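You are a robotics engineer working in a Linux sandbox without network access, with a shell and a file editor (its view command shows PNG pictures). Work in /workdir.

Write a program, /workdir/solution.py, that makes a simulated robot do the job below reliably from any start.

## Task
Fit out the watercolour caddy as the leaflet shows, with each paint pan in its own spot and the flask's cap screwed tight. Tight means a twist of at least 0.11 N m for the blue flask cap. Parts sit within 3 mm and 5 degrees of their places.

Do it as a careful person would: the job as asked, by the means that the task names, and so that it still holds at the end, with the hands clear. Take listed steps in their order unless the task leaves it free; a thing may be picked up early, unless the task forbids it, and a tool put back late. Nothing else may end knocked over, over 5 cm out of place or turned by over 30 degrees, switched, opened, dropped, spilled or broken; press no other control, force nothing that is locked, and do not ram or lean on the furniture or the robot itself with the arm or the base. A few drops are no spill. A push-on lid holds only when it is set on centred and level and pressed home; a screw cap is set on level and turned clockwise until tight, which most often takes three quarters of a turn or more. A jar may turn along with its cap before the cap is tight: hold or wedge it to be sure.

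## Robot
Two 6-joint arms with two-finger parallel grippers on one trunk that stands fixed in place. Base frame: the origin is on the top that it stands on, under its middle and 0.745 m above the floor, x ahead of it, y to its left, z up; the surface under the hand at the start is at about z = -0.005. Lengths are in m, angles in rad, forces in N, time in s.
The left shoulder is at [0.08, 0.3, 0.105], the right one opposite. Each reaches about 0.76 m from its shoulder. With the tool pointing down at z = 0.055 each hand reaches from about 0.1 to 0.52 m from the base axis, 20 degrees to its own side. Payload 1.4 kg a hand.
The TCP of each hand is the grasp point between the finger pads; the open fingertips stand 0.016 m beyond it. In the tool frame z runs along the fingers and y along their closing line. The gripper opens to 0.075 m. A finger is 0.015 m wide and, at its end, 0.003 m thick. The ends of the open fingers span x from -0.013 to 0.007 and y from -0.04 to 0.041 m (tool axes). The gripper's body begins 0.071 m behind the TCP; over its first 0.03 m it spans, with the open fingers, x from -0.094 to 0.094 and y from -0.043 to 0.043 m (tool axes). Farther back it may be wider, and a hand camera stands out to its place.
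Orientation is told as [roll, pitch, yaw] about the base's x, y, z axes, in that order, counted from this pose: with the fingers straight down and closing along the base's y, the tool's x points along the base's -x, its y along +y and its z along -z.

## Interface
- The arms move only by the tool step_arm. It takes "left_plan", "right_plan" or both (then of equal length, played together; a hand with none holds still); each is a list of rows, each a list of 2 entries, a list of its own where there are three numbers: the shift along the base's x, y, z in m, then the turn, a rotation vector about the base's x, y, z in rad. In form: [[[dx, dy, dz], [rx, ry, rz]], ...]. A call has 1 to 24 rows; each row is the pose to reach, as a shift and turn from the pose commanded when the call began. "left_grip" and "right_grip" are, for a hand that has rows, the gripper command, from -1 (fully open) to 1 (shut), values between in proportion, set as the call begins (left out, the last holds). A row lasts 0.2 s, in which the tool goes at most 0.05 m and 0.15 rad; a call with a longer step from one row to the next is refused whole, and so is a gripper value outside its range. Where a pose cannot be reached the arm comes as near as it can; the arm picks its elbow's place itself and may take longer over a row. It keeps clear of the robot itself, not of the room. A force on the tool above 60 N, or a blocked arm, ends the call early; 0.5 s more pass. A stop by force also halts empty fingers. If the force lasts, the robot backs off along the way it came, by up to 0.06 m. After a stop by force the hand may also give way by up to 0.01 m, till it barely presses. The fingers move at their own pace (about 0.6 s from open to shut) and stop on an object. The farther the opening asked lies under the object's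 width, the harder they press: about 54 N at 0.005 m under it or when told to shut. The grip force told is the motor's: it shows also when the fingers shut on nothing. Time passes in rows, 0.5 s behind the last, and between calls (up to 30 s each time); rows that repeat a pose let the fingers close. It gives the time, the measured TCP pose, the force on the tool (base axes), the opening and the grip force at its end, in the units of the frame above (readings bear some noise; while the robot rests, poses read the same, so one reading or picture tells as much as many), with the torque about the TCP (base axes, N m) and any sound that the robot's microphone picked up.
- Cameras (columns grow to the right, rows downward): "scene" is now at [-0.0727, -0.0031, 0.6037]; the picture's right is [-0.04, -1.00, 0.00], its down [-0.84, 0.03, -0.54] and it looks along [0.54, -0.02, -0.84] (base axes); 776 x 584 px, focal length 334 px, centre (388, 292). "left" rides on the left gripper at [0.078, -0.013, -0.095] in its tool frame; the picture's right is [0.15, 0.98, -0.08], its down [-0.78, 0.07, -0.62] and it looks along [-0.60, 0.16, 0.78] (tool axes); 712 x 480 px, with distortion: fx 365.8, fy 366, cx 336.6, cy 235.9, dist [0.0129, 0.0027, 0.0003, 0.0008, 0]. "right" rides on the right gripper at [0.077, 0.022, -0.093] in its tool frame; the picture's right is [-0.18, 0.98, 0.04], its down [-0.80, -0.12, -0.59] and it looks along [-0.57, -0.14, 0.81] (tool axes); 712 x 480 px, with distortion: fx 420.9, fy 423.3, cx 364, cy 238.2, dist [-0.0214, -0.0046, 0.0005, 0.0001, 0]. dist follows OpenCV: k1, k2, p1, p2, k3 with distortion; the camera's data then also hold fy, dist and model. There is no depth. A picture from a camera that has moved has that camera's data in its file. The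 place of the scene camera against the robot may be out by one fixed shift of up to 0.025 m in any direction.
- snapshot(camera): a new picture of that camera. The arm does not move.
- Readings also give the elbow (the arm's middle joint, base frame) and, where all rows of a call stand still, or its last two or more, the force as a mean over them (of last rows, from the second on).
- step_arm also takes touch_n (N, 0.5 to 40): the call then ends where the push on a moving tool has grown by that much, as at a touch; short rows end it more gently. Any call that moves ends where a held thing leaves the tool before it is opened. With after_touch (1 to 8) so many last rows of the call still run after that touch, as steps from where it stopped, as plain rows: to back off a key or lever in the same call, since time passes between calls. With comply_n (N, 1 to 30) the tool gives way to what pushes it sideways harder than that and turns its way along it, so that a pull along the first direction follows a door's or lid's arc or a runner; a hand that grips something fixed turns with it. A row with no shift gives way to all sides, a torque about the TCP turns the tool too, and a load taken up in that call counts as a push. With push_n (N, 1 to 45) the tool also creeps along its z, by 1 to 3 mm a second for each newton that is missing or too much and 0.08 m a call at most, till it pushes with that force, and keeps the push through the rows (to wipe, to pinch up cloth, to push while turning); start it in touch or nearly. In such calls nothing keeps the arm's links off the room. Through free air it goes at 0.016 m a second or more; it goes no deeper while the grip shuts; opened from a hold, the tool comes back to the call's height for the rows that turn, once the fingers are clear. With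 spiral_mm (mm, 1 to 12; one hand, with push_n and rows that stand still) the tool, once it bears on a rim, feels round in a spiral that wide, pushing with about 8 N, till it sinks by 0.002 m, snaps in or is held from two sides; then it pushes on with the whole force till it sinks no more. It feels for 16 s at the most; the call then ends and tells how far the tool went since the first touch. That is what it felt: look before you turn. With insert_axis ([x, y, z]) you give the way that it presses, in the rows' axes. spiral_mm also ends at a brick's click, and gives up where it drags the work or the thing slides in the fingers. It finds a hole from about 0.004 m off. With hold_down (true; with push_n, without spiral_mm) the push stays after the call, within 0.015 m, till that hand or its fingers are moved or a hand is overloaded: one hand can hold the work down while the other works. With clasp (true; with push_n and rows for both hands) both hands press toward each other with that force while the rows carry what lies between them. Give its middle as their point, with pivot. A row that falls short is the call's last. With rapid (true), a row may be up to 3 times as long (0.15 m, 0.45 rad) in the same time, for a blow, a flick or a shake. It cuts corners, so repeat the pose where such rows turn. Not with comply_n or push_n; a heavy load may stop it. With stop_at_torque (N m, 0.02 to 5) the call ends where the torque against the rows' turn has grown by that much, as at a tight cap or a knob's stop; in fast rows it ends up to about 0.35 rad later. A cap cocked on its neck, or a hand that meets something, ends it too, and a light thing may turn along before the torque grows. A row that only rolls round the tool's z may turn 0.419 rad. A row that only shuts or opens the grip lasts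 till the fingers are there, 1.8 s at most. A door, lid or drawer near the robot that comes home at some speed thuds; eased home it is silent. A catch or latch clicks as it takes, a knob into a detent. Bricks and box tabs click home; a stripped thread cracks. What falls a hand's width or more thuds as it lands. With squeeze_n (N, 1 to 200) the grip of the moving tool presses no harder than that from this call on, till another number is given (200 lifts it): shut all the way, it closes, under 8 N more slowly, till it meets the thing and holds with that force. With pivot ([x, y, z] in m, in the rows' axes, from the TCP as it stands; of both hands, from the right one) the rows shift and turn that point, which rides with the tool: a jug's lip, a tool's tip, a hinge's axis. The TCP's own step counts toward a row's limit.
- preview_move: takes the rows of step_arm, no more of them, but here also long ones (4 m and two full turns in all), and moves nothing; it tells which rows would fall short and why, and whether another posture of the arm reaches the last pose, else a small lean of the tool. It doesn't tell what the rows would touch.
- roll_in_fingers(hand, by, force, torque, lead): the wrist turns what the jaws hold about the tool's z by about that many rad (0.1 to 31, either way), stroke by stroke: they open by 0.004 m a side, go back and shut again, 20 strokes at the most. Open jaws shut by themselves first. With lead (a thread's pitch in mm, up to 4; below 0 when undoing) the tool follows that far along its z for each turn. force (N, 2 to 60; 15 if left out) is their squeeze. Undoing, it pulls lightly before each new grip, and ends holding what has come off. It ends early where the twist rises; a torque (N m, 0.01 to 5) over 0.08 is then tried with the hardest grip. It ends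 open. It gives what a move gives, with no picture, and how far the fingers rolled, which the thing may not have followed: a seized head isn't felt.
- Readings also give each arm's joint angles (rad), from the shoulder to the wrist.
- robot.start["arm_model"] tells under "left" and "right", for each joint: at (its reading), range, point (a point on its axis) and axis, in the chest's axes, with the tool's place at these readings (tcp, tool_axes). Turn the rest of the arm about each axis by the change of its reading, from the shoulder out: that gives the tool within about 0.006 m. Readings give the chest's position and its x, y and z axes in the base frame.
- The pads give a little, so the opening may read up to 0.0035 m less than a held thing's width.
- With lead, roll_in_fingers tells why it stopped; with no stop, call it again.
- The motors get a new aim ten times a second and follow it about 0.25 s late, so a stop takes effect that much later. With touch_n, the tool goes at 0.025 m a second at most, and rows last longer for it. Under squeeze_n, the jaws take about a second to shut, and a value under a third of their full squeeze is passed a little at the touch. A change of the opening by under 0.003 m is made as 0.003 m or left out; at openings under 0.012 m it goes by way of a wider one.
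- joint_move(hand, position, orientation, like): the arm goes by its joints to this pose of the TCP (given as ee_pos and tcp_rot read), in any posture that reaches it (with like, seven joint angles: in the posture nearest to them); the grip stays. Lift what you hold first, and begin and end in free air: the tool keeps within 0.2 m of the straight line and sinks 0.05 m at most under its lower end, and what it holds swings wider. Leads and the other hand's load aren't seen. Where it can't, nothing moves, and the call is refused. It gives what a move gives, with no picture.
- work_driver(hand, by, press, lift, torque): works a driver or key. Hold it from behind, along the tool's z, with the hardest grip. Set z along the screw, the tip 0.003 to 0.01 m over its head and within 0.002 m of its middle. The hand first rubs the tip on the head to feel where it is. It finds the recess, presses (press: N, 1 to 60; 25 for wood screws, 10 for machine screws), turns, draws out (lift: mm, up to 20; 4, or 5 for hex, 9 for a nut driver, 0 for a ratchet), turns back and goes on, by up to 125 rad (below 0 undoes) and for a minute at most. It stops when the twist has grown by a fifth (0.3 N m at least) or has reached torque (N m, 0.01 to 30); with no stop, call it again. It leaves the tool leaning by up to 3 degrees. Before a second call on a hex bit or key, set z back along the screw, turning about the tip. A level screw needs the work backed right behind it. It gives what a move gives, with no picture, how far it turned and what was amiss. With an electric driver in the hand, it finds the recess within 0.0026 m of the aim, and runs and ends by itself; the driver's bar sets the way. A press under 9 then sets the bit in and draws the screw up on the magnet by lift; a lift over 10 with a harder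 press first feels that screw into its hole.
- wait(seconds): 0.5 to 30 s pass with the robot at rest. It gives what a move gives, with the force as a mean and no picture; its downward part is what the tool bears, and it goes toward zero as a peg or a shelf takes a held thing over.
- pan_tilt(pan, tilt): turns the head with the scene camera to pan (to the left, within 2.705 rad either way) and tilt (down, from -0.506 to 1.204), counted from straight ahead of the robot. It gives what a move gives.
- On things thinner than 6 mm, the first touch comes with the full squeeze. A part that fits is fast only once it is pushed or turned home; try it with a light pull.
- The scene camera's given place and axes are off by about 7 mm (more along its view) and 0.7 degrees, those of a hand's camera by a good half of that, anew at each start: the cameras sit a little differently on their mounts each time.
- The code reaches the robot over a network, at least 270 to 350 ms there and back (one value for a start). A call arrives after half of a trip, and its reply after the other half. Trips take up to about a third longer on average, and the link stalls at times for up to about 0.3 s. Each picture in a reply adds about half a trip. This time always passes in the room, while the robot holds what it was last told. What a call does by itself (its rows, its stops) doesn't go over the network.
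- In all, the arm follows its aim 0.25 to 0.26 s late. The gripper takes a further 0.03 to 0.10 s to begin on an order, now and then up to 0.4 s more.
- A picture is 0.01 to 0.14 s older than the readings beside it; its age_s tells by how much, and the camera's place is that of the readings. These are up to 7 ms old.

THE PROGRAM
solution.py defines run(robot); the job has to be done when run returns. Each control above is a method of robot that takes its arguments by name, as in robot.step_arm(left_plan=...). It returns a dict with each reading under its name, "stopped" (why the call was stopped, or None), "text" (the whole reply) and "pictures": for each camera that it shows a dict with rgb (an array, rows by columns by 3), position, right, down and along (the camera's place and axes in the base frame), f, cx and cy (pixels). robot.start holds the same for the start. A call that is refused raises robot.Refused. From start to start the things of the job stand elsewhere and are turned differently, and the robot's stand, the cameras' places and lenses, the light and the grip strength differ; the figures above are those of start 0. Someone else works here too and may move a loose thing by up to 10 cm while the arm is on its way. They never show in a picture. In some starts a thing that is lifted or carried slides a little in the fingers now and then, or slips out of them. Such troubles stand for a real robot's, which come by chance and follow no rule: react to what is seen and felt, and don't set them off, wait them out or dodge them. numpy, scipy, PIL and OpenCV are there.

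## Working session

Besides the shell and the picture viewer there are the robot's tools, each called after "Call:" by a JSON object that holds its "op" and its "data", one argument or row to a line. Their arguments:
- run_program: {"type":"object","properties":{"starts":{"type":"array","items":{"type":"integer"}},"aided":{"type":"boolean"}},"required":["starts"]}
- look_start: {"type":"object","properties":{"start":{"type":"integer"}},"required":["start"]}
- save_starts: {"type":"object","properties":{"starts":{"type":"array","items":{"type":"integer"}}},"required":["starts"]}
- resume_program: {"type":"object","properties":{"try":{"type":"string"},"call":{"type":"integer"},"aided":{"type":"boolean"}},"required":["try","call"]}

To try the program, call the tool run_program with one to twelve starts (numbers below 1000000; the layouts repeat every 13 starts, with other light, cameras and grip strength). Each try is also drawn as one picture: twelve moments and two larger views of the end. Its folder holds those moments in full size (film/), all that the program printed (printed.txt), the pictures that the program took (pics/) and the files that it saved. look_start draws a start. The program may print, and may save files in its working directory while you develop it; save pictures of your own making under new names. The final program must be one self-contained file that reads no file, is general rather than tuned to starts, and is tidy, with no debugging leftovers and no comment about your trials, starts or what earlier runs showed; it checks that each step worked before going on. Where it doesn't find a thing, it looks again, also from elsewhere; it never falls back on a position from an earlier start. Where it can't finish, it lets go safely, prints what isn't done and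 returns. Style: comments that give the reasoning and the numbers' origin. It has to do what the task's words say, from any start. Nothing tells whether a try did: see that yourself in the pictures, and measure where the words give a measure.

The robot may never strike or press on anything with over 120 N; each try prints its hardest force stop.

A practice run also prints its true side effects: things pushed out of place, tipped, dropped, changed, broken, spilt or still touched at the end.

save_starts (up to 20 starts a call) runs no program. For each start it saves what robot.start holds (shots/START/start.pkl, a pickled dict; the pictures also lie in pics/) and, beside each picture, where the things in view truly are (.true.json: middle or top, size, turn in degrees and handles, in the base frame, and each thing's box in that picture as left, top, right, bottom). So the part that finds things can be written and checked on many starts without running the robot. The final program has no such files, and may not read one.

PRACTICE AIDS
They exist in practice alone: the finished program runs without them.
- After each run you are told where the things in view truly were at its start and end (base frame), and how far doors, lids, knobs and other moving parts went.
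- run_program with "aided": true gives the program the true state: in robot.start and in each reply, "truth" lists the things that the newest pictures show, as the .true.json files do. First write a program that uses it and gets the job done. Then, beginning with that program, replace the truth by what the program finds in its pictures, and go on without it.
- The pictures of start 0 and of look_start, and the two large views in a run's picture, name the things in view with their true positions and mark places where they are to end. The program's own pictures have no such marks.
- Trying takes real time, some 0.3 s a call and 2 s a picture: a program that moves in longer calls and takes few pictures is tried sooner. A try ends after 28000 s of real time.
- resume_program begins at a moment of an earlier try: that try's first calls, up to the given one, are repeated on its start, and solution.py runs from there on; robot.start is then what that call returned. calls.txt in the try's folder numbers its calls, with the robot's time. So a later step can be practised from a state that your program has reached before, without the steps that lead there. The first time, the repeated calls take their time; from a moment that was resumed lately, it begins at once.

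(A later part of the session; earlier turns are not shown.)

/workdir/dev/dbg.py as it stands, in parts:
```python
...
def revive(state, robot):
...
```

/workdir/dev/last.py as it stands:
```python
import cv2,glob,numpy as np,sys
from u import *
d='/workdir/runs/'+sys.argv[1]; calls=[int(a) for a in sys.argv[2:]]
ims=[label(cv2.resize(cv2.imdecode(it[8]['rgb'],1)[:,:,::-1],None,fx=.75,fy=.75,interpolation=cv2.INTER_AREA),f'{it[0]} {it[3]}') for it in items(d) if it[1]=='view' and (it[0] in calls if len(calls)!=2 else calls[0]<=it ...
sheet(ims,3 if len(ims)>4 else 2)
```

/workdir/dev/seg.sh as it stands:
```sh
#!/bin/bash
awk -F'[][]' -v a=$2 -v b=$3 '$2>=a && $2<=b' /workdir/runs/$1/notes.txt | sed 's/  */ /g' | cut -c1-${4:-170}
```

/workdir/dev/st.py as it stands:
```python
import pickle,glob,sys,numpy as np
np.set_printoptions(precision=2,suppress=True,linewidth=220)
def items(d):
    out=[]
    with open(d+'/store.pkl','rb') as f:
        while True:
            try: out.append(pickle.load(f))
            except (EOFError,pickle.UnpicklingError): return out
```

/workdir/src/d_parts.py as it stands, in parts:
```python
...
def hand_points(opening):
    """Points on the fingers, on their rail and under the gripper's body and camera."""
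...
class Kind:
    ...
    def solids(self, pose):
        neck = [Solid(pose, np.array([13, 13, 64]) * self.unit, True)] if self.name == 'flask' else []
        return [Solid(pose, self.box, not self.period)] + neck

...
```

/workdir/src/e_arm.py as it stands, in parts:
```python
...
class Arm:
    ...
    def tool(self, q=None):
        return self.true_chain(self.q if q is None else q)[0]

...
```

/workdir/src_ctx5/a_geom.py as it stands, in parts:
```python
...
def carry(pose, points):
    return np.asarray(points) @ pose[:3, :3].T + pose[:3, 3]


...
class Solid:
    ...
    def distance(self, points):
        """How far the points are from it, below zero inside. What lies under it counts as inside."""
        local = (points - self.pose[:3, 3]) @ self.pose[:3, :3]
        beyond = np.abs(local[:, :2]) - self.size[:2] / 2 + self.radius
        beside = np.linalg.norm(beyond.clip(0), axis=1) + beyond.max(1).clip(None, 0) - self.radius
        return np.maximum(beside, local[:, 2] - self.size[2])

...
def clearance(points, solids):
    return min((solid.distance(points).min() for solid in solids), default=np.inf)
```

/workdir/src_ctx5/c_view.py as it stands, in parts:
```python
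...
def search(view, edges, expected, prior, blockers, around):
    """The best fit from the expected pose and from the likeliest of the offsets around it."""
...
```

```bash
cd /workdir && dev/seg.sh 024_start69 449 460 | head -30; echo; dev/seg.sh 024_start69 866 909 | grep -v "play\|^.[0-9]*. caddy" | head -40; echo;  grep -E "stray|track .*pan|held|FELT" runs/024_start69/notes.txt | sed 's/  */ /g' | awk '/track/{if(!seen){printf "\n%s %s z=%s |", $1,$3,$NF; seen=1}} /stray/{seen=0; gsub(/[][]/," "); printf " stray %s %s |", $5,$7} /held/{gsub(/[][]/," "); printf " held %s %s |", $7,$9} /FELT/{printf " felt %s", $3}' | head -22
```

```text
[450] play left 29 True [ 8.6 1.9 -4.2 -4.1 10.9 8.1] [ 1.2 1.6 0.4 11. 6.2 -0.4] [ 0. 0.6 -0.3] w 75.0
[451] play right 17 True [ 4.5 -13.8 6.4 4.8 2.4 3.8] [-2.7 0.2 2.1 -1.6 -3.1 0.6] [0.1 0.3 0.2] w 75.0
[452] track brown pan 0.771 1.0 [-2.6 -4.7 -2.7 2.6 15.3 9.5] z -3.8
[452] COLOUR brown pan (np.float64(0.30822016800964097), array([0.308, 5.859]))
[453] play right 6 True [-4.7 -5.4 -7. -2.5 -2.5 -4.5] [ 3.3 -0.2 3.2 6. -13.5 -0.2] [0.1 0.4 0.5] w 45.2
[454] play right 5 True [-3.3 1.7 3.1 -2.4 3.4 -2.5] [-0.1 -1.6 -1.3 -3.8 1.4 -0.8] [0.6 0.3 0.2] w 31.8
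[455] play right 4 True [-3.3 2.2 2.1 1.6 5.4 -1.5] [-0.6 -2.1 -1.3 -6.6 4.2 -1.8] [-1.3 -0.3 -1.1] w 31.8
[456] play right 5 False [-3.3 -7.6 -8.1 12.8 -1. -2.5] [ 0.5 -0.7 4. 1.7 -2.5 -0.8] [-1.8 -0.2 0.2] w 31.8
[457] play right 4 False [-2.3 -7.6 -6.1 11.8 -1. -2.5] [-0.1 -0.5 3.5 1.4 -1.6 0.2] [-1.3 0.4 3.8] w 31.6
[457] TROUBLE the fingers did not get down beside the brown pan
[457] CHECKPOINT trouble cpu 9 t 912
[459] grip right w 36.8 [-1.2 -0.4 2.6] [-0.16 -0.2 -0.05]
[460] play right 10 True [ 0. 4.6 -4.3 3.5 0. -1. ] [ 0.3 0.1 -0.2 -0.9 3.6 1. ] [-0.6 -0.6 -0.4] w 36.8

[870] track brush 0.459 0.893 [-1.3 -8.2 0.1 0.4 -0. 16.7] z 6.1
[870] TROUBLE the brush is not where it was
[870] CHECKPOINT trouble cpu 21 t 1728
[872] grip left w 74.8 [-0.2 -0.8 0.3] [0.01 0.01 0. ]
[883] guess brush 0.892 [0.924 0.877 0.876 0.875 0.696] free TAKEN [145. 207.2 6.2] 6
[883] ROUTE brush left True 0.455 0.86 (3, 0)
[885] track brush 0.679 0.865 [ 1.7 -3.4 -0.1 -1.4 0.1 17.3] z 6.0
[885] COLOUR brush None
[889] grip left w 10.4 [-0.9 0.6 -0.5] [ 0.02 0.01 -0.03]
[889] stray brush [ 1.8 -0. 2.6 -0. 3. 0. ] gap 0.006 cost 0.456 dw -0.7
[891] held brush 0.902 0.388 [ 0.1 0.2 0.3 -0.8 -35.6 4.1]
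[893] held brush 0.953 0.381 [ 0.3 0.1 0.3 -0.3 -15. 2.5]
[893] STAGE brush left (3, 0) (0, 1) look [-0.4 -7.1 13.9] ('TRUE', array([-1.3, -6. , 24.2]), 89) [ 0.1 -0.6 -0.8]
[895] STAGE brush left (3, 0) (0, 1) drag [1.1 7.5 1.9] ('TRUE', array([ 0.8, 9.8, 12.2]), 90) [0.4 0.7 1.3]
[897] STAGE brush left (3, 0) (0, 1) press [-0.6 6.1 -1.9] ('TRUE', array([-1.4, 7. , 3.2]), 94) [-0.3 1. 0.7]
[897] PRESSED brush (0, 1) [-0.6 6.1 -1.4 5.4 5.6 -1.1] [-0.3 1. 0.7]
[899] grip left w 19.2 [ 0. 1.4 -1.1] [ 0.02 -0.03 0.01]
[902] grip left w 75.0 [-0.2 0.7 1. ] [-0.01 0. 0.01]
[909] SEATED brush 0.742 0.907 off 7.24 [-0.4 6.5 -1.6 35.3 0.8 10.3] None
[909] SEATED brush 0.604 1.0 off 9.108 [ 0.3 8.7 1.4 22.7 2.3 -24.4] None
[909] SEATED brush 0.512 1.0 off 9.28 [-0.3 8.8 1.8 29.6 1.3 2.7] None
[909] VOTES [-3.]
[909] TROUBLE the brush does not sit in its place
[909] CHECKPOINT trouble cpu 25 t 1804


[169] yellow z=-1.8 | stray -0. 0.2 | held -0.4 -1. | held -0.1 0. | felt 0.082
[193] orange z=-1.0 | stray -1.5 1.2 | held 2.7 1. | held 0.2 0.2 | felt -0.159
[219] red z=2.9 | stray -3.1 0.1 | held -0.3 -1.3 | held 0.2 -0.3 | felt -2.085
[247] pink z=-0.5 | stray 0.1 -0.1 | held 2.1 -0.5 | held 0.4 0.9 | felt -0.293
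[276] purple z=-3.1 | stray -2. 0.8 | held -0.8 0. |
[291] purple z=0.5 | stray 0.5 0.7 | held 0.2 -0.3 | held 0.3 -0.4 | felt -2.414
[320] blue z=-1.8 | stray -1.7 -0.2 | held -0.2 -0.1 |
[334] blue z=0.1 | stray -1.1 1.3 | held -2.1 -0.7 | held 0.4 -0.5 | felt -2.855
[359] teal z=-0.8 | stray 0.4 -1.2 | held 0.1 -0.5 | held 0.7 -1.1 | felt -0.755
[383] green z=1.7 | stray 1. 1.5 | held -0.5 -1.6 | held 0.6 -0.8 | felt -2.211
[410] beige z=-1.9 | stray 1.4 -0.7 | held -0.8 0.9 |
[425] beige z=-0.8 | stray 0.1 0. | held -1. -0.8 | held 1. -1.4 | felt -2.849
[452] brown z=-3.8 | stray 0.2 2.4 | held -0.2 -0.7 |
[491] brown z=0.1 | stray 0.4 1. | held -1.1 -0.4 | held 0. -0. | felt -3.832
[516] grey z=-3.4 | stray 0.8 -1. | held 0.5 -0.5 | held 0.2 -0.4 | felt -2.983
[541] black z=-3.8 | stray -0.3 0.3 | held -0.3 -0.7 | held 0.3 -0.5 | felt -3.173 stray 0. 0. | held 0.1 -16. | held 0. 2.2 | felt -0.944 held 0.1 0.1 | felt 0.34 stray -0. 0. | held 0.1 2.6 | stray -0. -0. | held -0. -0.4 | held -0. 0.5 | stray 0. 0. | held 0.1 8.7 | stray -0. -0. | held 0.1 -2.9 | held 0.1 -5.8 | felt -1.303 stray -0. 0. | held 0.2 11.6 | stray -0. -0. | held 0. 0.2 | held -0. 0.2 | felt -0.882 stray -0. 0. | held 0.3 7.2 | held -0.1 6.6 | felt 0.443 held 0.1 1.1 | felt 0.113 stray -0. -0. | held 0.2 -0.8 | held 0.1 -0.3 |
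```

```bash
cd /workdir && dev/seg.sh 024_start69 445 485 | grep -E "ROUTE|stray|TAKEN|track"; cd dev; python3 last.py 024_start69 452 452 ; python3 - <<'E' | head
from u import *
it=[it for it in items('/workdir/runs/024_start69') if it[1]=='check' and it[2]=='trouble'][0]
j=revive(it[3],None); a=j.busy; P=carry(a.tool(),hand_points(a.opening))
for t in j.map.things:
    c=clearance(P,t.solids())
    if c<.015: print(t.name,c,hand_points(a.opening)[t.solids()[0].distance(P).argmin()])
E
```

```text
[448] ROUTE brown pan right False 0.445 0.78 (0, 0)
[452] track brown pan 0.771 1.0 [-2.6 -4.7 -2.7 2.6 15.3 9.5] z -3.8
[472] guess pan 0.888 [0.963 0.875 0.827 0.82 0.79 0.759] free TAKEN [ 32.9 -360.5 -2.6] 101
[472] ROUTE brown pan right False 0.465 0.78 (0, 0)
[475] track brown pan 0.759 1.0 [ -3.4 -3.3 -0.8 7.2 9.5 -15.4] z -3.4
[481] stray brown pan [ 0.2 -0. 2.4 0. -3.7 0. ] gap 0.006 cost 0.441 dw -0.7
brown pan 0.005940918708906043 [0.01 0.02 0.02]
flask 0.005061539966476757 [-0.04  0.03 -0.02]
```

View /workdir/v/a.jpg

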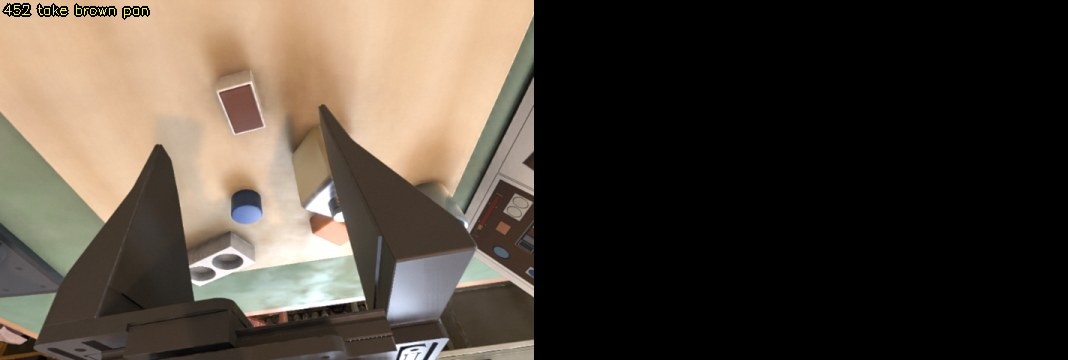

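```bash
cd /workdir && cat > dev/seated.py <<'E'
import sys,glob,re,numpy as np
from collections import defaultdict
D=defaultdict(list)
for r in sys.argv[1:]:
  for f in sorted(glob.glob(f'/workdir/runs/{r}_*/notes.txt')):
    final=False
    for l in open(f):
        if 'CHECKPOINT brush' in l: final=True
        m=re.search(r'SEATED (.*?) ([\d.]+) ([\d.]+) off ([\d.]+)',l)
        if m: D[(m[1].split()[-1],'final' if final else 'check')].append((float(m[2]),float(m[3]),float(m[4])))
for k,v in sorted(D.items()):
    v=np.array(v); print(k,len(v),'q',np.sort(v[:,0])[:6].round(2),'med %.2f'%np.median(v[:,0]),'off',np.sort(v[:,2])[::-1][:6].round(1),'med %.1f'%np.median(v[:,2]))
E
python3 dev/seated.py 022 024; grep -h "SEATED \(flask\|cap\|cup\)" runs/02[24]_*/notes.txt | sed 's/  */ /g' | cut -c1-140 | head -50
```

```text
('brush', 'check') 9 q [0.51 0.56 0.6  0.62 0.66 0.7 ] med 0.66 off [9.3 9.1 7.2 4.3 4.1 3. ] med 4.1
('brush', 'final') 13 q [0.63 0.64 0.64 0.66 0.66 0.67] med 0.69 off [8.  4.8 3.  2.7 2.4 2.1] med 2.0
('cap', 'check') 3 q [0.88 0.89 0.95] med 0.89 off [0.7 0.5 0.4] med 0.5
('cap', 'final') 11 q [0.69 0.81 0.82 0.85 0.86 0.86] med 0.86 off [1.4 1.2 1.1 1.1 0.8 0.6] med 0.7
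('cup', 'check') 3 q [0.88 0.93 0.95] med 0.93 off [0.5 0.4 0.3] med 0.4
('cup', 'final') 13 q [0.73 0.78 0.79 0.81 0.84 0.88] med 0.89 off [1.6 1.1 1.  0.8 0.6 0.6] med 0.6
('dish', 'check') 3 q [0.98 0.98 0.99] med 0.98 off [0.9 0.9 0.6] med 0.9
('dish', 'final') 14 q [0.91 0.93 0.94 0.94 0.95 0.95] med 0.96 off [1.1 1.  1.  0.7 0.6 0.5] med 0.5
('eraser', 'check') 9 q [0.72 0.74 0.79 0.82 0.82 0.84] med 0.82 off [3.6 2.6 2.4 1.9 1.8 1.8] med 1.8
('eraser', 'final') 13 q [0.78 0.81 0.86 0.86 0.87 0.89] med 0.90 off [2.5 2.1 1.8 1.8 1.8 1.7] med 1.5
('flask', 'check') 3 q [0.55 0.61 0.65] med 0.61 off [1.8 1.6 0.7] med 1.6
('flask', 'final') 11 q [0.68 0.72 0.73 0.74 0.76 0.76] med 0.76 off [3.5 3.4 3.1 3.1 2.9 1.8] med 1.8
('pan', 'check') 61 q [0.66 0.74 0.77 0.77 0.79 0.81] med 0.83 off [9.3 9.1 6.8 5.7 1.2 1.2] med 0.5
('pan', 'final') 179 q [0.57 0.57 0.59 0.6  0.6  0.61] med 0.86 off [4.8 3.8 3.3 3.3 3.2 3.1] med 1.0
('rack', 'check') 12 q [0.69 0.72 0.74 0.79 0.81 0.85] med 0.86 off [1.  0.9 0.9 0.7 0.6 0.6] med 0.6
('rack', 'final') 23 q [0.47 0.5  0.51 0.51 0.51 0.53] med 0.56 off [5.2 4.8 4.2 3.6 3.3 3.1] med 2.1
[533] SEATED flask 0.65 1.0 off 0.723 [ 0.3 0.2 -0.5 2.9 1.9 -10. ] ('TRUE', array([ 1.3, 0.6, -0.6]), 0)
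[642] SEATED cap 0.892 1.0 off 0.68 [ 0.2 0.2 -0.5 -0.3 11. -8.7] None
[757] SEATED cup 0.882 1.0 off 0.294 [ 0.2 0.3 -0. 3.8 -3.7 4.9] None
[813] SEATED cap 0.91 1.0 off 0.789 [-0.2 0.1 -0.7 2.9 13.8 -0.5] None
[813] SEATED cup 0.885 1.0 off 0.635 [ 0.3 0.5 -0.3 3.2 -1.7 -0.8] None
[813] SEATED flask 0.774 0.489 off 1.812 [-1.3 -0.7 -0.1 21. 20.2 -0.9] ('TRUE', array([ 0.4, 0.3, -0.6]), 0)
[813] SEATED cap 0.807 0.741 off 1.133 [ -0. 0.3 -0.8 -18.7 5.5 0.5] None
[813] SEATED cup 0.96 1.0 off 0.565 [ 0.4 0.1 0.3 7.7 -1.8 1.1] None
[813] SEATED flask 0.823 0.591 off 3.479 [ 0.1 -2.9 0.6 4.8 -12.1 -16.2] ('TRUE', array([ 0.4, 0.3, -0.6]), 0)
[813] SEATED cap 0.876 1.0 off 0.525 [-0.2 -0.2 -0.2 13.3 4.6 -0.9] None
[813] SEATED cup 0.975 1.0 off 0.805 [-0.2 0.8 -0.3 4.7 5. 5.5] None
[813] SEATED flask 0.72 0.489 off 2.938 [ 1.8 -0.7 -1. 19.6 -8. -42.6] ('TRUE', array([ 0.4, 0.3, -0.6]), 0)
[813] SEATED cap 0.854 1.0 off 0.476 [-0.4 -0.1 0.2 1. 10.7 1.9] None
[813] SEATED flask 0.737 0.489 off 1.471 [-1.1 -0.1 0.1 25. 16.1 5.9] ('TRUE', array([ 0.4, 0.3, -0.6]), 0)
[813] SEATED cap 0.87 0.782 off 0.65 [-0.6 0.1 0.2 1.4 4.3 1.5] None
[813] SEATED cup 0.885 0.52 off 0.603 [ 0. 0.4 0.2 -3.7 -4.4 -1.8] None
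[813] SEATED flask 0.843 0.409 off 1.063 [ -0.6 -0.8 -0.4 -19. 3.7 -33.6] ('TRUE', array([ 0.4, 0.3, -0.6]), 0)
[813] SEATED cup 0.81 0.653 off 1.147 [ 0.7 0.4 -0. -1.7 8. -1.7] None
[813] SEATED cap 0.693 1.0 off 0.133 [-0.1 0.1 -0.1 4.1 1.4 6.1] None
[813] SEATED flask 0.755 0.477 off 0.726 [ 0.4 0. -0.6 0.2 -4.9 -5.2] ('TRUE', array([ 0.4, 0.3, -0.6]), 0)
[658] SEATED flask 0.614 1.0 off 1.769 [-0.8 -1.7 0.6 -2.6 11.9 -8.4] ('TRUE', array([-0.2, -0.5, -1.2]), 0)
[740] SEATED cap 0.879 1.0 off 0.437 [-0. -0.3 -0.1 5.1 9.7 -3.1] None
[842] SEATED cup 0.927 1.0 off 0.418 [ 0.4 -0.5 -0.1 -8.5 -6.5 -7.9] None
[898] SEATED cap 0.861 0.714 off 0.321 [ 0.1 0.2 -0.1 10.7 4.7 0.6] None
[898] SEATED cup 0.883 0.724 off 0.355 [ 0.4 -0.1 -0.2 4.2 -8.8 3.1] None
[898] SEATED flask 0.733 0.386 off 3.44 [ -2.6 1.2 -0.5 3.9 -11.1 -4.5] ('TRUE', array([-1.2, -0.6, -1.2]), 0)
[898] SEATED cup 0.899 0.612 off 0.212 [ 0.2 0.2 -0.1 2.8 0.2 -0.7] None
[898] SEATED cup 0.783 0.918 off 0.492 [ 0. -0.6 -0.2 -7. -0.2 4.1] None
[898] SEATED cap 0.894 1.0 off 1.206 [-0.1 -1. -0.3 8.1 1.9 0.5] None
[898] SEATED cup 0.793 0.684 off 0.559 [-0.5 -0. -0.1 3.5 -0.8 1.3] None
[898] SEATED flask 0.791 0.534 off 3.101 [ -0.7 1.9 -0.8 -13. 21.2 -29.6] ('TRUE', array([-1.2, -0.6, -1.2]), 0)
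[898] SEATED cup 0.733 1.0 off 1.593 [ 0.1 -1.4 -0.1 2.8 1.9 1.8] None
[898] SEATED cap 0.857 1.0 off 0.149 [-0.1 -0. 0. 2.3 8.4 3.2] None
[898] SEATED cup 0.912 1.0 off 0.24 [-0.2 -0.3 0.1 -7.6 5.1 2. ] None
[898] SEATED flask 0.76 0.455 off 1.683 [ 0.2 0.6 0. 6.3 17.5 -32.8] ('TRUE', array([-1.2, -0.6, -1.2]), 0)
[898] SEATED cap 0.823 1.0 off 1.121 [ 0.3 0.2 -0.8 7.3 16.1 3.2] None
[898] SEATED cup 0.842 1.0 off 0.283 [-0.3 -0.1 0. 0. 9.7 -5.9] None
[898] SEATED flask 0.808 0.477 off 1.78 [ -0.3 0.2 -0.5 18.6 -12.6 -28. ] ('TRUE', array([-1.2, -0.6, -1.2]), 0)
[898] SEATED cap 0.865 1.0 off 1.409 [ 1. 0.4 0.1 3. 18.2 6.5] None
[898] SEATED cup 0.947 1.0 off 0.95 [ 0.5 0.1 0.5 4.9 2.8 -9.9] None
[898] SEATED flask 0.683 0.591 off 3.116 [ 1.6 -2.4 0.5 -5.3 -0.5 -33.9] ('TRUE', array([-1.2, -0.6, -1.2]), 0)
[611] SEATED flask 0.55 1.0 off 1.615 [ 1.4 -0.2 -1. 3.8 -8.8 9.8] ('TRUE', array([ 0.9, 0.8, -0.4]), 0)
[735] SEATED cap 0.946 1.0 off 0.549 [-0.4 -0.3 -0.1 9.7 11.2 0.6] ('TRUE', array([0.9, 0.8, 0. ]), 0)
[865] SEATED cup 0.948 1.0 off 0.492 [ 0.2 -0.5 -0.2 -6.9 -5.5 1. ] None
```

```bash
cd /workdir; wc -l src/*; cat src/i_job.py
```

```text
  119 src/a_geom.py
   73 src/b_edges.py
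  205 src/c_view.py
  142 src/d_parts.py
  215 src/e_arm.py
  124 src/f_calib.py
  227 src/g_find.py
  115 src/h_plan.py
  371 src/i_job.py
 1591 total
# ---------------------------------------------------------------- the job

SQUEEZE = 25
TILT = 3  # mm by which a part goes into its pocket lower at one end than at the other
IN_HAND = trust((2, 0.7, 0.8), (0.7, 2, 0.7))
SLIPS = offsets((np.arange(-6, 6.1), 0, np.arange(-6, 6.1)), (0, np.arange(-12, 12.1, 3), 0))


class Job:
    def __init__(self, robot):
        self.robot, self.arms = robot, [Arm(robot, side) for side in ('left', 'right')]
        self.map, self.busy, self.target = None, None, None
        JOB[0] = self  #dbg
        self.load, self.grip, self.held = None, None, None  # the part in hand, its grip and its pose in the tool

    # -------------------------------------------------- getting about

    def park(self, arm):
        bearing = 60 * DEG * np.sign(arm.base()[1])
        self.travel(arm, arm.solve(pointing(arm.base() + turn(Z * bearing) @ (0.2, 0, 0.13), bearing)))
        self.busy = None

    def travel(self, arm, goal, **options):
        """Go up, across above everything on the board, and down. The other arm makes way first."""
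        if self.busy not in (None, arm):
            self.park(self.busy)
        self.busy = arm
        # Until all is found, reckon with the flask on top of the caddy.
        tallest = (max(solid.top() for solid in self.map.caddy_solids() + self.map.part_solids(self.load))
                   if self.map and not self.map.missing() else 0.085)
        height = tallest + 18 * MM + TIP + (self.load.kind.tips if self.load else 0)
        corners = [arm.raised(q, height - arm.tool(q)[2, 3]) for q in (arm.q, goal)]
        if min(arm.leeway(q) for q in np.linspace(*corners, 12)[1:-1]) < -0.01:
            # The camera would swing through the arm's foot, so the hand turns farther out.
            bearing = -np.mean(corners, 0)[0]
            corners.insert(1, arm.solve(pointing(arm.base() + turn(Z * bearing) @ (0.24, 0, height), bearing)))
        arm.move(corners + [goal], **options)

    # -------------------------------------------------- looking

    def calibrate(self):
        for arm in self.arms:
            self.park(arm)
        self.robot.pan_tilt(pan=0.0, tilt=1.0)
        caddy, size = spot_caddy(View(self.robot.snapshot(camera='scene')['pictures']['scene']))
        self.truth0 = self.robot.truth  #dbg
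        sightings = []
        for arm in self.arms:
            sightings += sight_caddy(arm, caddy, size)
            self.park(arm)
        self.map = Workplace(caddy, size * fit_errors(sightings, caddy)[0])

    def lookouts(self):
        """Postures all over the board, with the fingers above the tallest part and clear of the leaflet."""
        for arm in self.arms:
            for radius, roll, lean in grid(np.arange(0.16, 0.5, 0.05), np.arange(-1.5, 1.6, 0.75), (-0.2, 0.05, 0.3)):
                ahead = arm.solve(pointing(arm.base() + (radius, 0, 0.122), roll, lean))
                for swing in np.arange(-1.5, 1.5, 0.05 / radius) if ahead is not None else ():
                    q = ahead + swing * np.eye(6)[0]
                    tool = arm.tool(q)
                    if (tool[0, 3] > 0.16 and tool[1, 3] * np.sign(arm.base()[1]) > -0.05
                            and carry(inverse(self.map.board), tool[:3, 3])[0] < LEAFLET - 0.04):
                        yield arm, q

    def look_at(self, spots, times):
        """Take as few pictures as show each spot that many times, from new places each time."""
        postures = list(self.lookouts())
        cameras = np.array([arm.tool(q) @ arm.mount for arm, q in postures])
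        marks = spots[:, None] + np.vstack([grid((-15, 15), (-15, 15), [10]), 50 * Z]) * MM
        shown = np.array([arm.would_see(q, marks.reshape(-1, 3)).reshape(len(spots), -1).all(1)
                          & (np.linalg.norm(spots - gaze(camera), axis=1) < GAZE_RADIUS - 0.015)
                          for (arm, q), camera in zip(postures, cameras)])
        # Of two views that show the same, the nearer is better.
        worth = shown / np.linalg.norm(spots - cameras[:, None, :3, 3], axis=2)
        for eye in self.map.eyes:
            worth[np.linalg.norm(cameras[:, :3, 3] - eye, axis=1) < 0.04] *= 0.8
        wanted, chosen = np.full(len(spots), times), []
        while (worth @ wanted).max() > 0:
            chosen.append((worth @ wanted).argmax())
            wanted = (wanted - shown[chosen[-1]]).clip(0)
            self.map.eyes.append(cameras[chosen[-1], :3, 3])
            worth[np.linalg.norm(cameras[:, :3, 3] - self.map.eyes[-1], axis=1) < 0.05] = 0
        views = []
        while chosen:
            chosen.sort(key=lambda i: (postures[i][0] is self.busy, -np.abs(postures[i][1] - postures[i][0].q).sum()))
            arm, q = postures[chosen.pop()]
            self.travel(arm, q, opening=FULL_OPENING)
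            views.append(arm.look())
        return views

    def survey(self, spots):
        """Look for the missing parts at these spots. A second round passes over what the first has found."""
        TAG[0] = 'survey'  #dbg
        views = self.look_at(spots, 3)
        for _ in range(2):
            self.map.identify(views, [guess for view in views for guess in self.map.guesses(view)])

    # -------------------------------------------------- taking and setting

    def hover(self, stance, thing):
        """Go above a stance, high enough to clear all around by 12 mm, and take a picture."""
        arm, tool = stance.arm, stance.pose @ stance.grip.tool
        points = carry(tool, hand_points(stance.grip.width if self.load else FULL_OPENING))
        if self.load:
            points = np.vstack([points, carry(stance.pose, thing.kind.sole())])
        solids = self.map.solids_near(stance.pose, 0.15, self.load)
        rise = HOVER
        while clearance(points + rise * Z, solids) < 12 * MM:
            rise += 2 * MM
        self.travel(arm, arm.raised(arm.solve(tool), rise), opening=None if self.load else FULL_OPENING)
        return arm.look()

    def shut(self, thing, squeeze):
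        self.busy.relax(0, squeeze_n=squeeze)
        if not -4.5 * MM < self.busy.opening - self.grip.width < 2 * MM:
            raise Trouble(f'the fingers did not close on the {thing.name}')

    def take(self, thing, stance):
        arm, grip, kind, name = stance.arm, stance.grip, thing.kind, thing.name
        self.grip = grip
        TAG[0] = 'take ' + thing.name  #dbg
        view = self.hover(stance, thing)
        fit = self.map.track(view, thing)
        if fit.quality < 0.5:
            raise Trouble(f'the {name} is not where it was')
        self.map.name_pans()
        note('COLOUR', name, getattr(thing, 'cost', None))  #dbg
        if thing.name != name or thing.doubtful:
            raise Trouble(f'from close by, that is not the {name}')
        for other in self.map.things:
            if other is not thing and not other.seated and clearance(thing.pose[None, :3, 3], other.solids()) < 0.045:
                self.map.track(view, other)
        stance = Planner(self.map, self.arms, thing).stance(arm, thing.pose, grip, TAKING_GAPS, stance.pose)
        if not stance:
            raise Trouble(f'there is no room for the fingers at the {thing.name}')
        tool = stance.pose @ grip.tool
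        arm.settle(nudged(tool, Z * (kind.box[2] - kind.tips + 6 * MM)), opening=grip.width + 2 * stance.gap)
        for _ in range(2):
            arm.move(arm.through([tool]), 0.008, free=False)
            if abs(arm.tool()[2, 3] - tool[2, 3]) < 1.5 * MM:
                break
        if arm.tool()[2, 3] - tool[2, 3] > 3 * MM:
            raise Trouble(f'the fingers did not get down beside the {thing.name}')
        self.shut(thing, SQUEEZE)
        # The fingers centre and square the part; along them it stays where it stood.
        stray = untwist(inverse(arm.tool()) @ tool) * (1, 0, 1, 0, 1, 0)
        note('stray', thing.name, (stray * 1e3).round(1), 'gap', stance.gap, 'cost', stance.cost, 'dw %.1f' % ((arm.opening - grip.width) * 1e3))  #dbg
        self.load, self.held = thing, twist(stray) @ inverse(grip.tool)

    def release(self, gap):
        arm = self.busy
        arm.relax(self.grip.width + 2 * gap)
        self.load = None
        arm.move([arm.raised(arm.q, rise * HOVER) for rise in (0.5, 1.3)], 0.015)

    def sight_load(self, view):
        """Measure how the part lies in the fingers now."""
        tool = self.busy.tool()
        fit = search(view, moved(self.load.kind.edges, self.held), tool, IN_HAND, (), SLIPS)
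        note('held', self.load.name, fit.quality, fit.seen, (untwist(inverse(tool) @ fit.pose) * 1e3).round(1))  #dbg
        if fit.quality > 0.4:
            self.held = inverse(tool) @ fit.pose @ self.held
        self.load.pose = tool @ self.held

    def sight_seat(self, view, stance, name):
        """Measure the part and its seat in one picture, so that the camera's errors cancel."""
        self.sight_load(view)
        seat, period = self.map.track_caddy(view) @ frame(SEATS[name] * self.map.unit), self.load.kind.period
        # The turn about the vertical that was planned among the part's twins.
        turned = yaw_of(inverse(seat) @ stance.pose)
        return seat @ upright(NOWHERE, turned - (wrapped(turned, period) if period else 0))

    def set_down(self, stance):
        arm, thing = stance.arm, self.load
        TAG[0] = 'down ' + thing.name  #dbg
        self.sight_load(self.hover(stance, thing))
        tool = stance.pose @ inverse(self.held)
        arm.move(arm.through([nudged(tool, height * MM * Z) for height in (10, -3)]), 0.008, free=False)
        self.release(stance.gap)
        thing.pose = stance.pose

    def way_in(self, seat, corner, *keys):
        """Tool poses for the part tilted toward a corner of its seat, given by its signs in the caddy.

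        A key holds: mm toward that corner, mm of the part's lowest point over the seat's rim, the
        share of the full tilt, and a turn that swings its ends by so many mm. Two rows lie between keys.
        """
        kind = self.load.kind
        toward = seat[:3, :3].T @ self.map.caddy[:3, :3] @ (*corner, 0) * (1, 1, 0)
        low_point = toward * kind.box / 2 * (1 if kind.period else np.sqrt(0.5))
        tilt = np.cross(Z, toward * TILT * (1 + kind.play) * MM / kind.box)
        rows = [keys[0]] + [row for a, b in zip(keys, keys[1:]) for row in np.linspace(a, b, 4)[1:]]
        return [seat @ frame(low_point + Z * kind.depth + (toward * (ahead + np.sign(ahead) * kind.play) + Z * height) * MM,
                             turn(tilt * share))
                @ upright(-low_point, 2 * swing * MM / kind.box[:2].max()) @ inverse(self.held)
                for ahead, height, share, swing in rows]

    def entries(self, seat, name):
        """The corners that the arm can lead the part in by, each with the mm by which to come down short."""
        options = []
        for corner in {'cap': [(0, 0)], 'brush': [(0, 1), (0, -1)]}.get(name, [(1, 1), (-1, -1), (-1, 1), (1, -1)]):
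            low, *_, high = self.way_in(seat, corner, (-6, 3, 1, 0), (-6, 10, 1, 0))
            points = carry(low, np.vstack([hand_points(self.grip.width), carry(self.held, self.load.kind.sole())]))
            q = self.busy.solve(high, self.busy.q)
            if q is not None and self.busy.leeway(q) > 0.02:
                # Two seated pans are only 5 mm apart.
                options.append((corner, 6 if clearance(points, self.map.solids_near(seat, 0.1, self.load)) > 0 else 3))
        return sorted(options, key=lambda option: -option[1])

    def feel_rim(self, seat, corner, short):
        """Lower the tilted part till its underside rests on the rim; return the seat corrected by that.

        A picture leaves 3 mm of doubt along the line of sight. The height of the touch removes it.
        """
        arm, kind = self.busy, self.load.kind
        for depth in (6, 9):
            tool, = self.way_in(seat, corner, (-short, -depth, 1, 0))
            arm.move(arm.through([tool]), 0.004, free=False)
            height = (arm.tool()[2, 3] - tool[2, 3]) / MM - depth
            stage(self, seat, corner, 'touch')  #dbg
            # In free air the arm comes to rest within 2 mm of its command.
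            if height + depth > 3:
                break
        error = height + TILT * (1 - short * MM / kind.box[:2].min())
        sight = (arm.tool() @ arm.mount - seat)[:3, 3]
        note('FELT', error)  #dbg
        return nudged(seat, sight / sight[2] * error * MM * (0.7, 0.7, 1)) if error < 5 else None

    def insert(self, stance, name):
        """Lead the part into its seat by one corner.

        A pocket leaves 0.6 mm a side, and the arm is good to about 2 mm. So the part comes down tilted
        and short of its place. Then the soft arm draws the low corner against the pocket's walls with
        about 2 N, half of what would shift the caddy, and levels the part with a wiggle till it sinks.
        """
        arm, kind = stance.arm, self.load.kind
        TAG[0] = 'insert ' + name  #dbg
        seen = self.sight_seat(self.hover(stance, self.load), stance, name)
        for corner, short in (self.entries(seen, name) * 3)[:3]:
            arm.settle(*self.way_in(seen, corner, (-short, 6, 1, 0)))
            seen = self.sight_seat(arm.look(), stance, name)
            stage(self, seen, corner, 'look', False)  #dbg
            above, = self.way_in(seen, corner, (-short, 6, 1, 0))
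            if np.linalg.norm(difference(arm.tool(), above)[:2]) > 1.5 * MM:
                arm.settle(above)
            seat = self.feel_rim(seen, corner, short) if all(corner) else seen
            if seat is not None:
                arm.play(arm.through(self.way_in(seat, corner, (-short, -4, 1, 0), (0, -5, 1, 0), (6, -5, 1, 0))), free=False)
                stage(self, seat, corner, 'drag')  #dbg
                arm.play(arm.through(self.way_in(seat, corner, (6, -5, 1, 0), (6, -4, 0.5, 0.5), (6, -4.5, 0.25, -0.5),
                                                 (5, -6, 0, 0.3), (2, -kind.depth / MM - 3, 0, 0))), free=False)
                stage(self, seat, corner, 'press')  #dbg
                note('PRESSED', name, corner, (untwist(inverse(seat) @ arm.tool() @ self.held) * 1e3).round(1), arm.force)  #dbg
                if (inverse(seat) @ arm.tool() @ self.held)[2, 3] < kind.depth / 2:
                    return
            arm.move([arm.raised(arm.q, max(above[2, 3] - arm.tool()[2, 3], 6 * MM))], 0.008)
        raise Trouble(f'the {name} did not go in')

    def screw(self, cap):
        """Turn the cap clockwise, stroke by stroke, until the wrist feels it tight.

        The twist reads right to 0.03 N m, so 0.2 is safely more than the 0.11 asked for. The grip
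        begins light, so that the fingers slip on the cap before the caddy turns or the thread strips.
        """
        stroke = Planner(self.map, self.arms, cap).stroke()
        arm, self.grip = stroke[0].arm, stroke[0].grip
        TAG[0] = 'screw'  #dbg
        note('STROKE', arm.side, self.grip.label, len(stroke))  #dbg
        centre = carry(self.map.track_caddy(self.hover(stroke[0], cap)), SEATS['cap'] * self.map.unit)
        # The cap sinks by 3.5 mm on its thread; the soft arm follows it from a command below that.
        back, forth = ([frame(centre + Z * height * MM, each.pose[:3, :3]) @ self.grip.tool for each in stroke]
                       for height in (2, -2))
        squeeze, wide = 14, self.grip.width + 2 * stroke[0].gap
        for _ in range(300 // len(stroke)):  # 30 rad, more than twice the thread
            arm.settle(back[0], opening=wide)
            self.shut(cap, squeeze)
            for part in np.array_split(forth[1:], len(forth) // 4):
                arm.move(arm.through(part), free=False, squeeze_n=squeeze)
                note('TURN', squeeze, arm.moment)  #dbg
                if arm.moment[2] > 0.2:
                    print(f'The cap is tight at {arm.moment[2]:.2f} N m.')
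                    return self.release(stroke[0].gap)
                squeeze += 5 * (arm.moment[2] > 0.09)
            arm.relax(wide)
            arm.move(arm.through(back[::-1]))
        raise Trouble('the cap does not get tight')

    def check(self, thing):
        """Make sure by eye that the part just left is in its seat; if in doubt, from more places."""
        TAG[0] = 'check ' + thing.name  #dbg
        self.busy.relax(FULL_OPENING)
        view = self.busy.look()
        # From where the hand left it, the brush shows with one end only.
        if (thing.name == 'brush' or not self.map.sits(view, self.map.track_caddy(view), thing)) and self.inspect([thing]):
            raise Trouble(f'the {thing.name} does not sit in its place')

    def inspect(self, things):
        """Those of the seated parts that most of several new views show out of place."""
        votes = np.zeros(len(things))
        ends = np.vstack([carry(thing.pose, np.outer((-0.4, 0.4), Y * thing.kind.box)) for thing in things])
        for view in self.look_at(ends, 3):
            caddy = self.map.track_caddy(view)
            votes += [{True: 1, False: -1, None: 0}[self.map.sits(view, caddy, thing)] for thing in things]
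        note('VOTES', votes)  #dbg
        return [thing for thing, vote in zip(things, votes) if vote < 0]

    # -------------------------------------------------- the steps

    def loose(self, name):
        """The loose part for a seat, or None. Of two racks, the nearer."""
        return min((thing for thing in self.map.things if not thing.seated and thing.name in (name, name.split()[-1])
                    and thing.name != 'pan' and not thing.doubtful),
                   key=lambda thing: np.linalg.norm(thing.pose[:3, 3] - self.map.seat(name)[:3, 3]), default=None)

    def fit_in(self, name):
        self.target = thing = self.loose(name)
        if thing is None:
            raise Trouble(f'the {name} is not to be seen')
        for _ in range(3):
            take, put, final = Planner(self.map, self.arms, thing).route(self.map.seat(name))
            note('ROUTE', name, take.arm.side, final, take.cost, put.cost, take.grip.label)  #dbg
            self.take(thing, take)
            if final:
                self.insert(put, name)
                self.release(put.gap)
                thing.pose, thing.name, thing.seated = self.map.seat(name), name, True
                if name == 'cap':
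                    self.screw(thing)
                return self.check(thing)
            self.set_down(put)
        raise Trouble(f'the {name} does not get nearer to its seat')

    def let_go(self):
        """Put down on free board what is in the hand, and lift the hand clear."""
        arm = self.busy
        if self.load and arm.opening > self.grip.width - 4.5 * MM:
            arm.relax(0)
            if arm.opening > self.grip.width - 4.5 * MM:
                return self.set_down(Planner(self.map, self.arms, self.load).stopover(arm, self.grip))
        if self.load:
            self.load.pose = upright(arm.tool()[:3, 3] * (1, 1, 0))
        self.load = None
        if arm:
            arm.relax(arm.opening + 5 * MM)
            arm.move([arm.raised(arm.q, rise * (0.1 - arm.tool()[2, 3])) for rise in (0.3, 1)], 0.015)

    def recover(self, thorough):
        """Empty the hand and find the part again: nearby, or with all other loose parts anew."""
        thing = self.target
        if thing and self.busy and self.grip:
            thing.failures.append((self.busy.side, self.grip.label))
        self.let_go()
        spots = self.map.spots()
        if thing in self.map.things:
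            self.map.things.remove(thing)
            where = thing.pose[:3, 3] * (1, 1, 0)
            self.survey(np.vstack([where, spots[np.linalg.norm(spots - where, axis=1) < 0.12]]))
        if thorough or thing is None or self.map.missing():
            self.map.things = [thing for thing in self.map.things if thing.seated]
            self.survey(spots)

    def step(self, name):
        for attempt in range(4):
            try:
                if attempt:
                    self.recover(attempt > 1)
                return self.fit_in(name)
            except Trouble as trouble:
                print(f'While fitting the {name}: {trouble}.')
                note('TROUBLE', trouble); checkpoint(self, 'trouble')  #dbg
        raise Trouble(f'the {name} could not be fitted')
```

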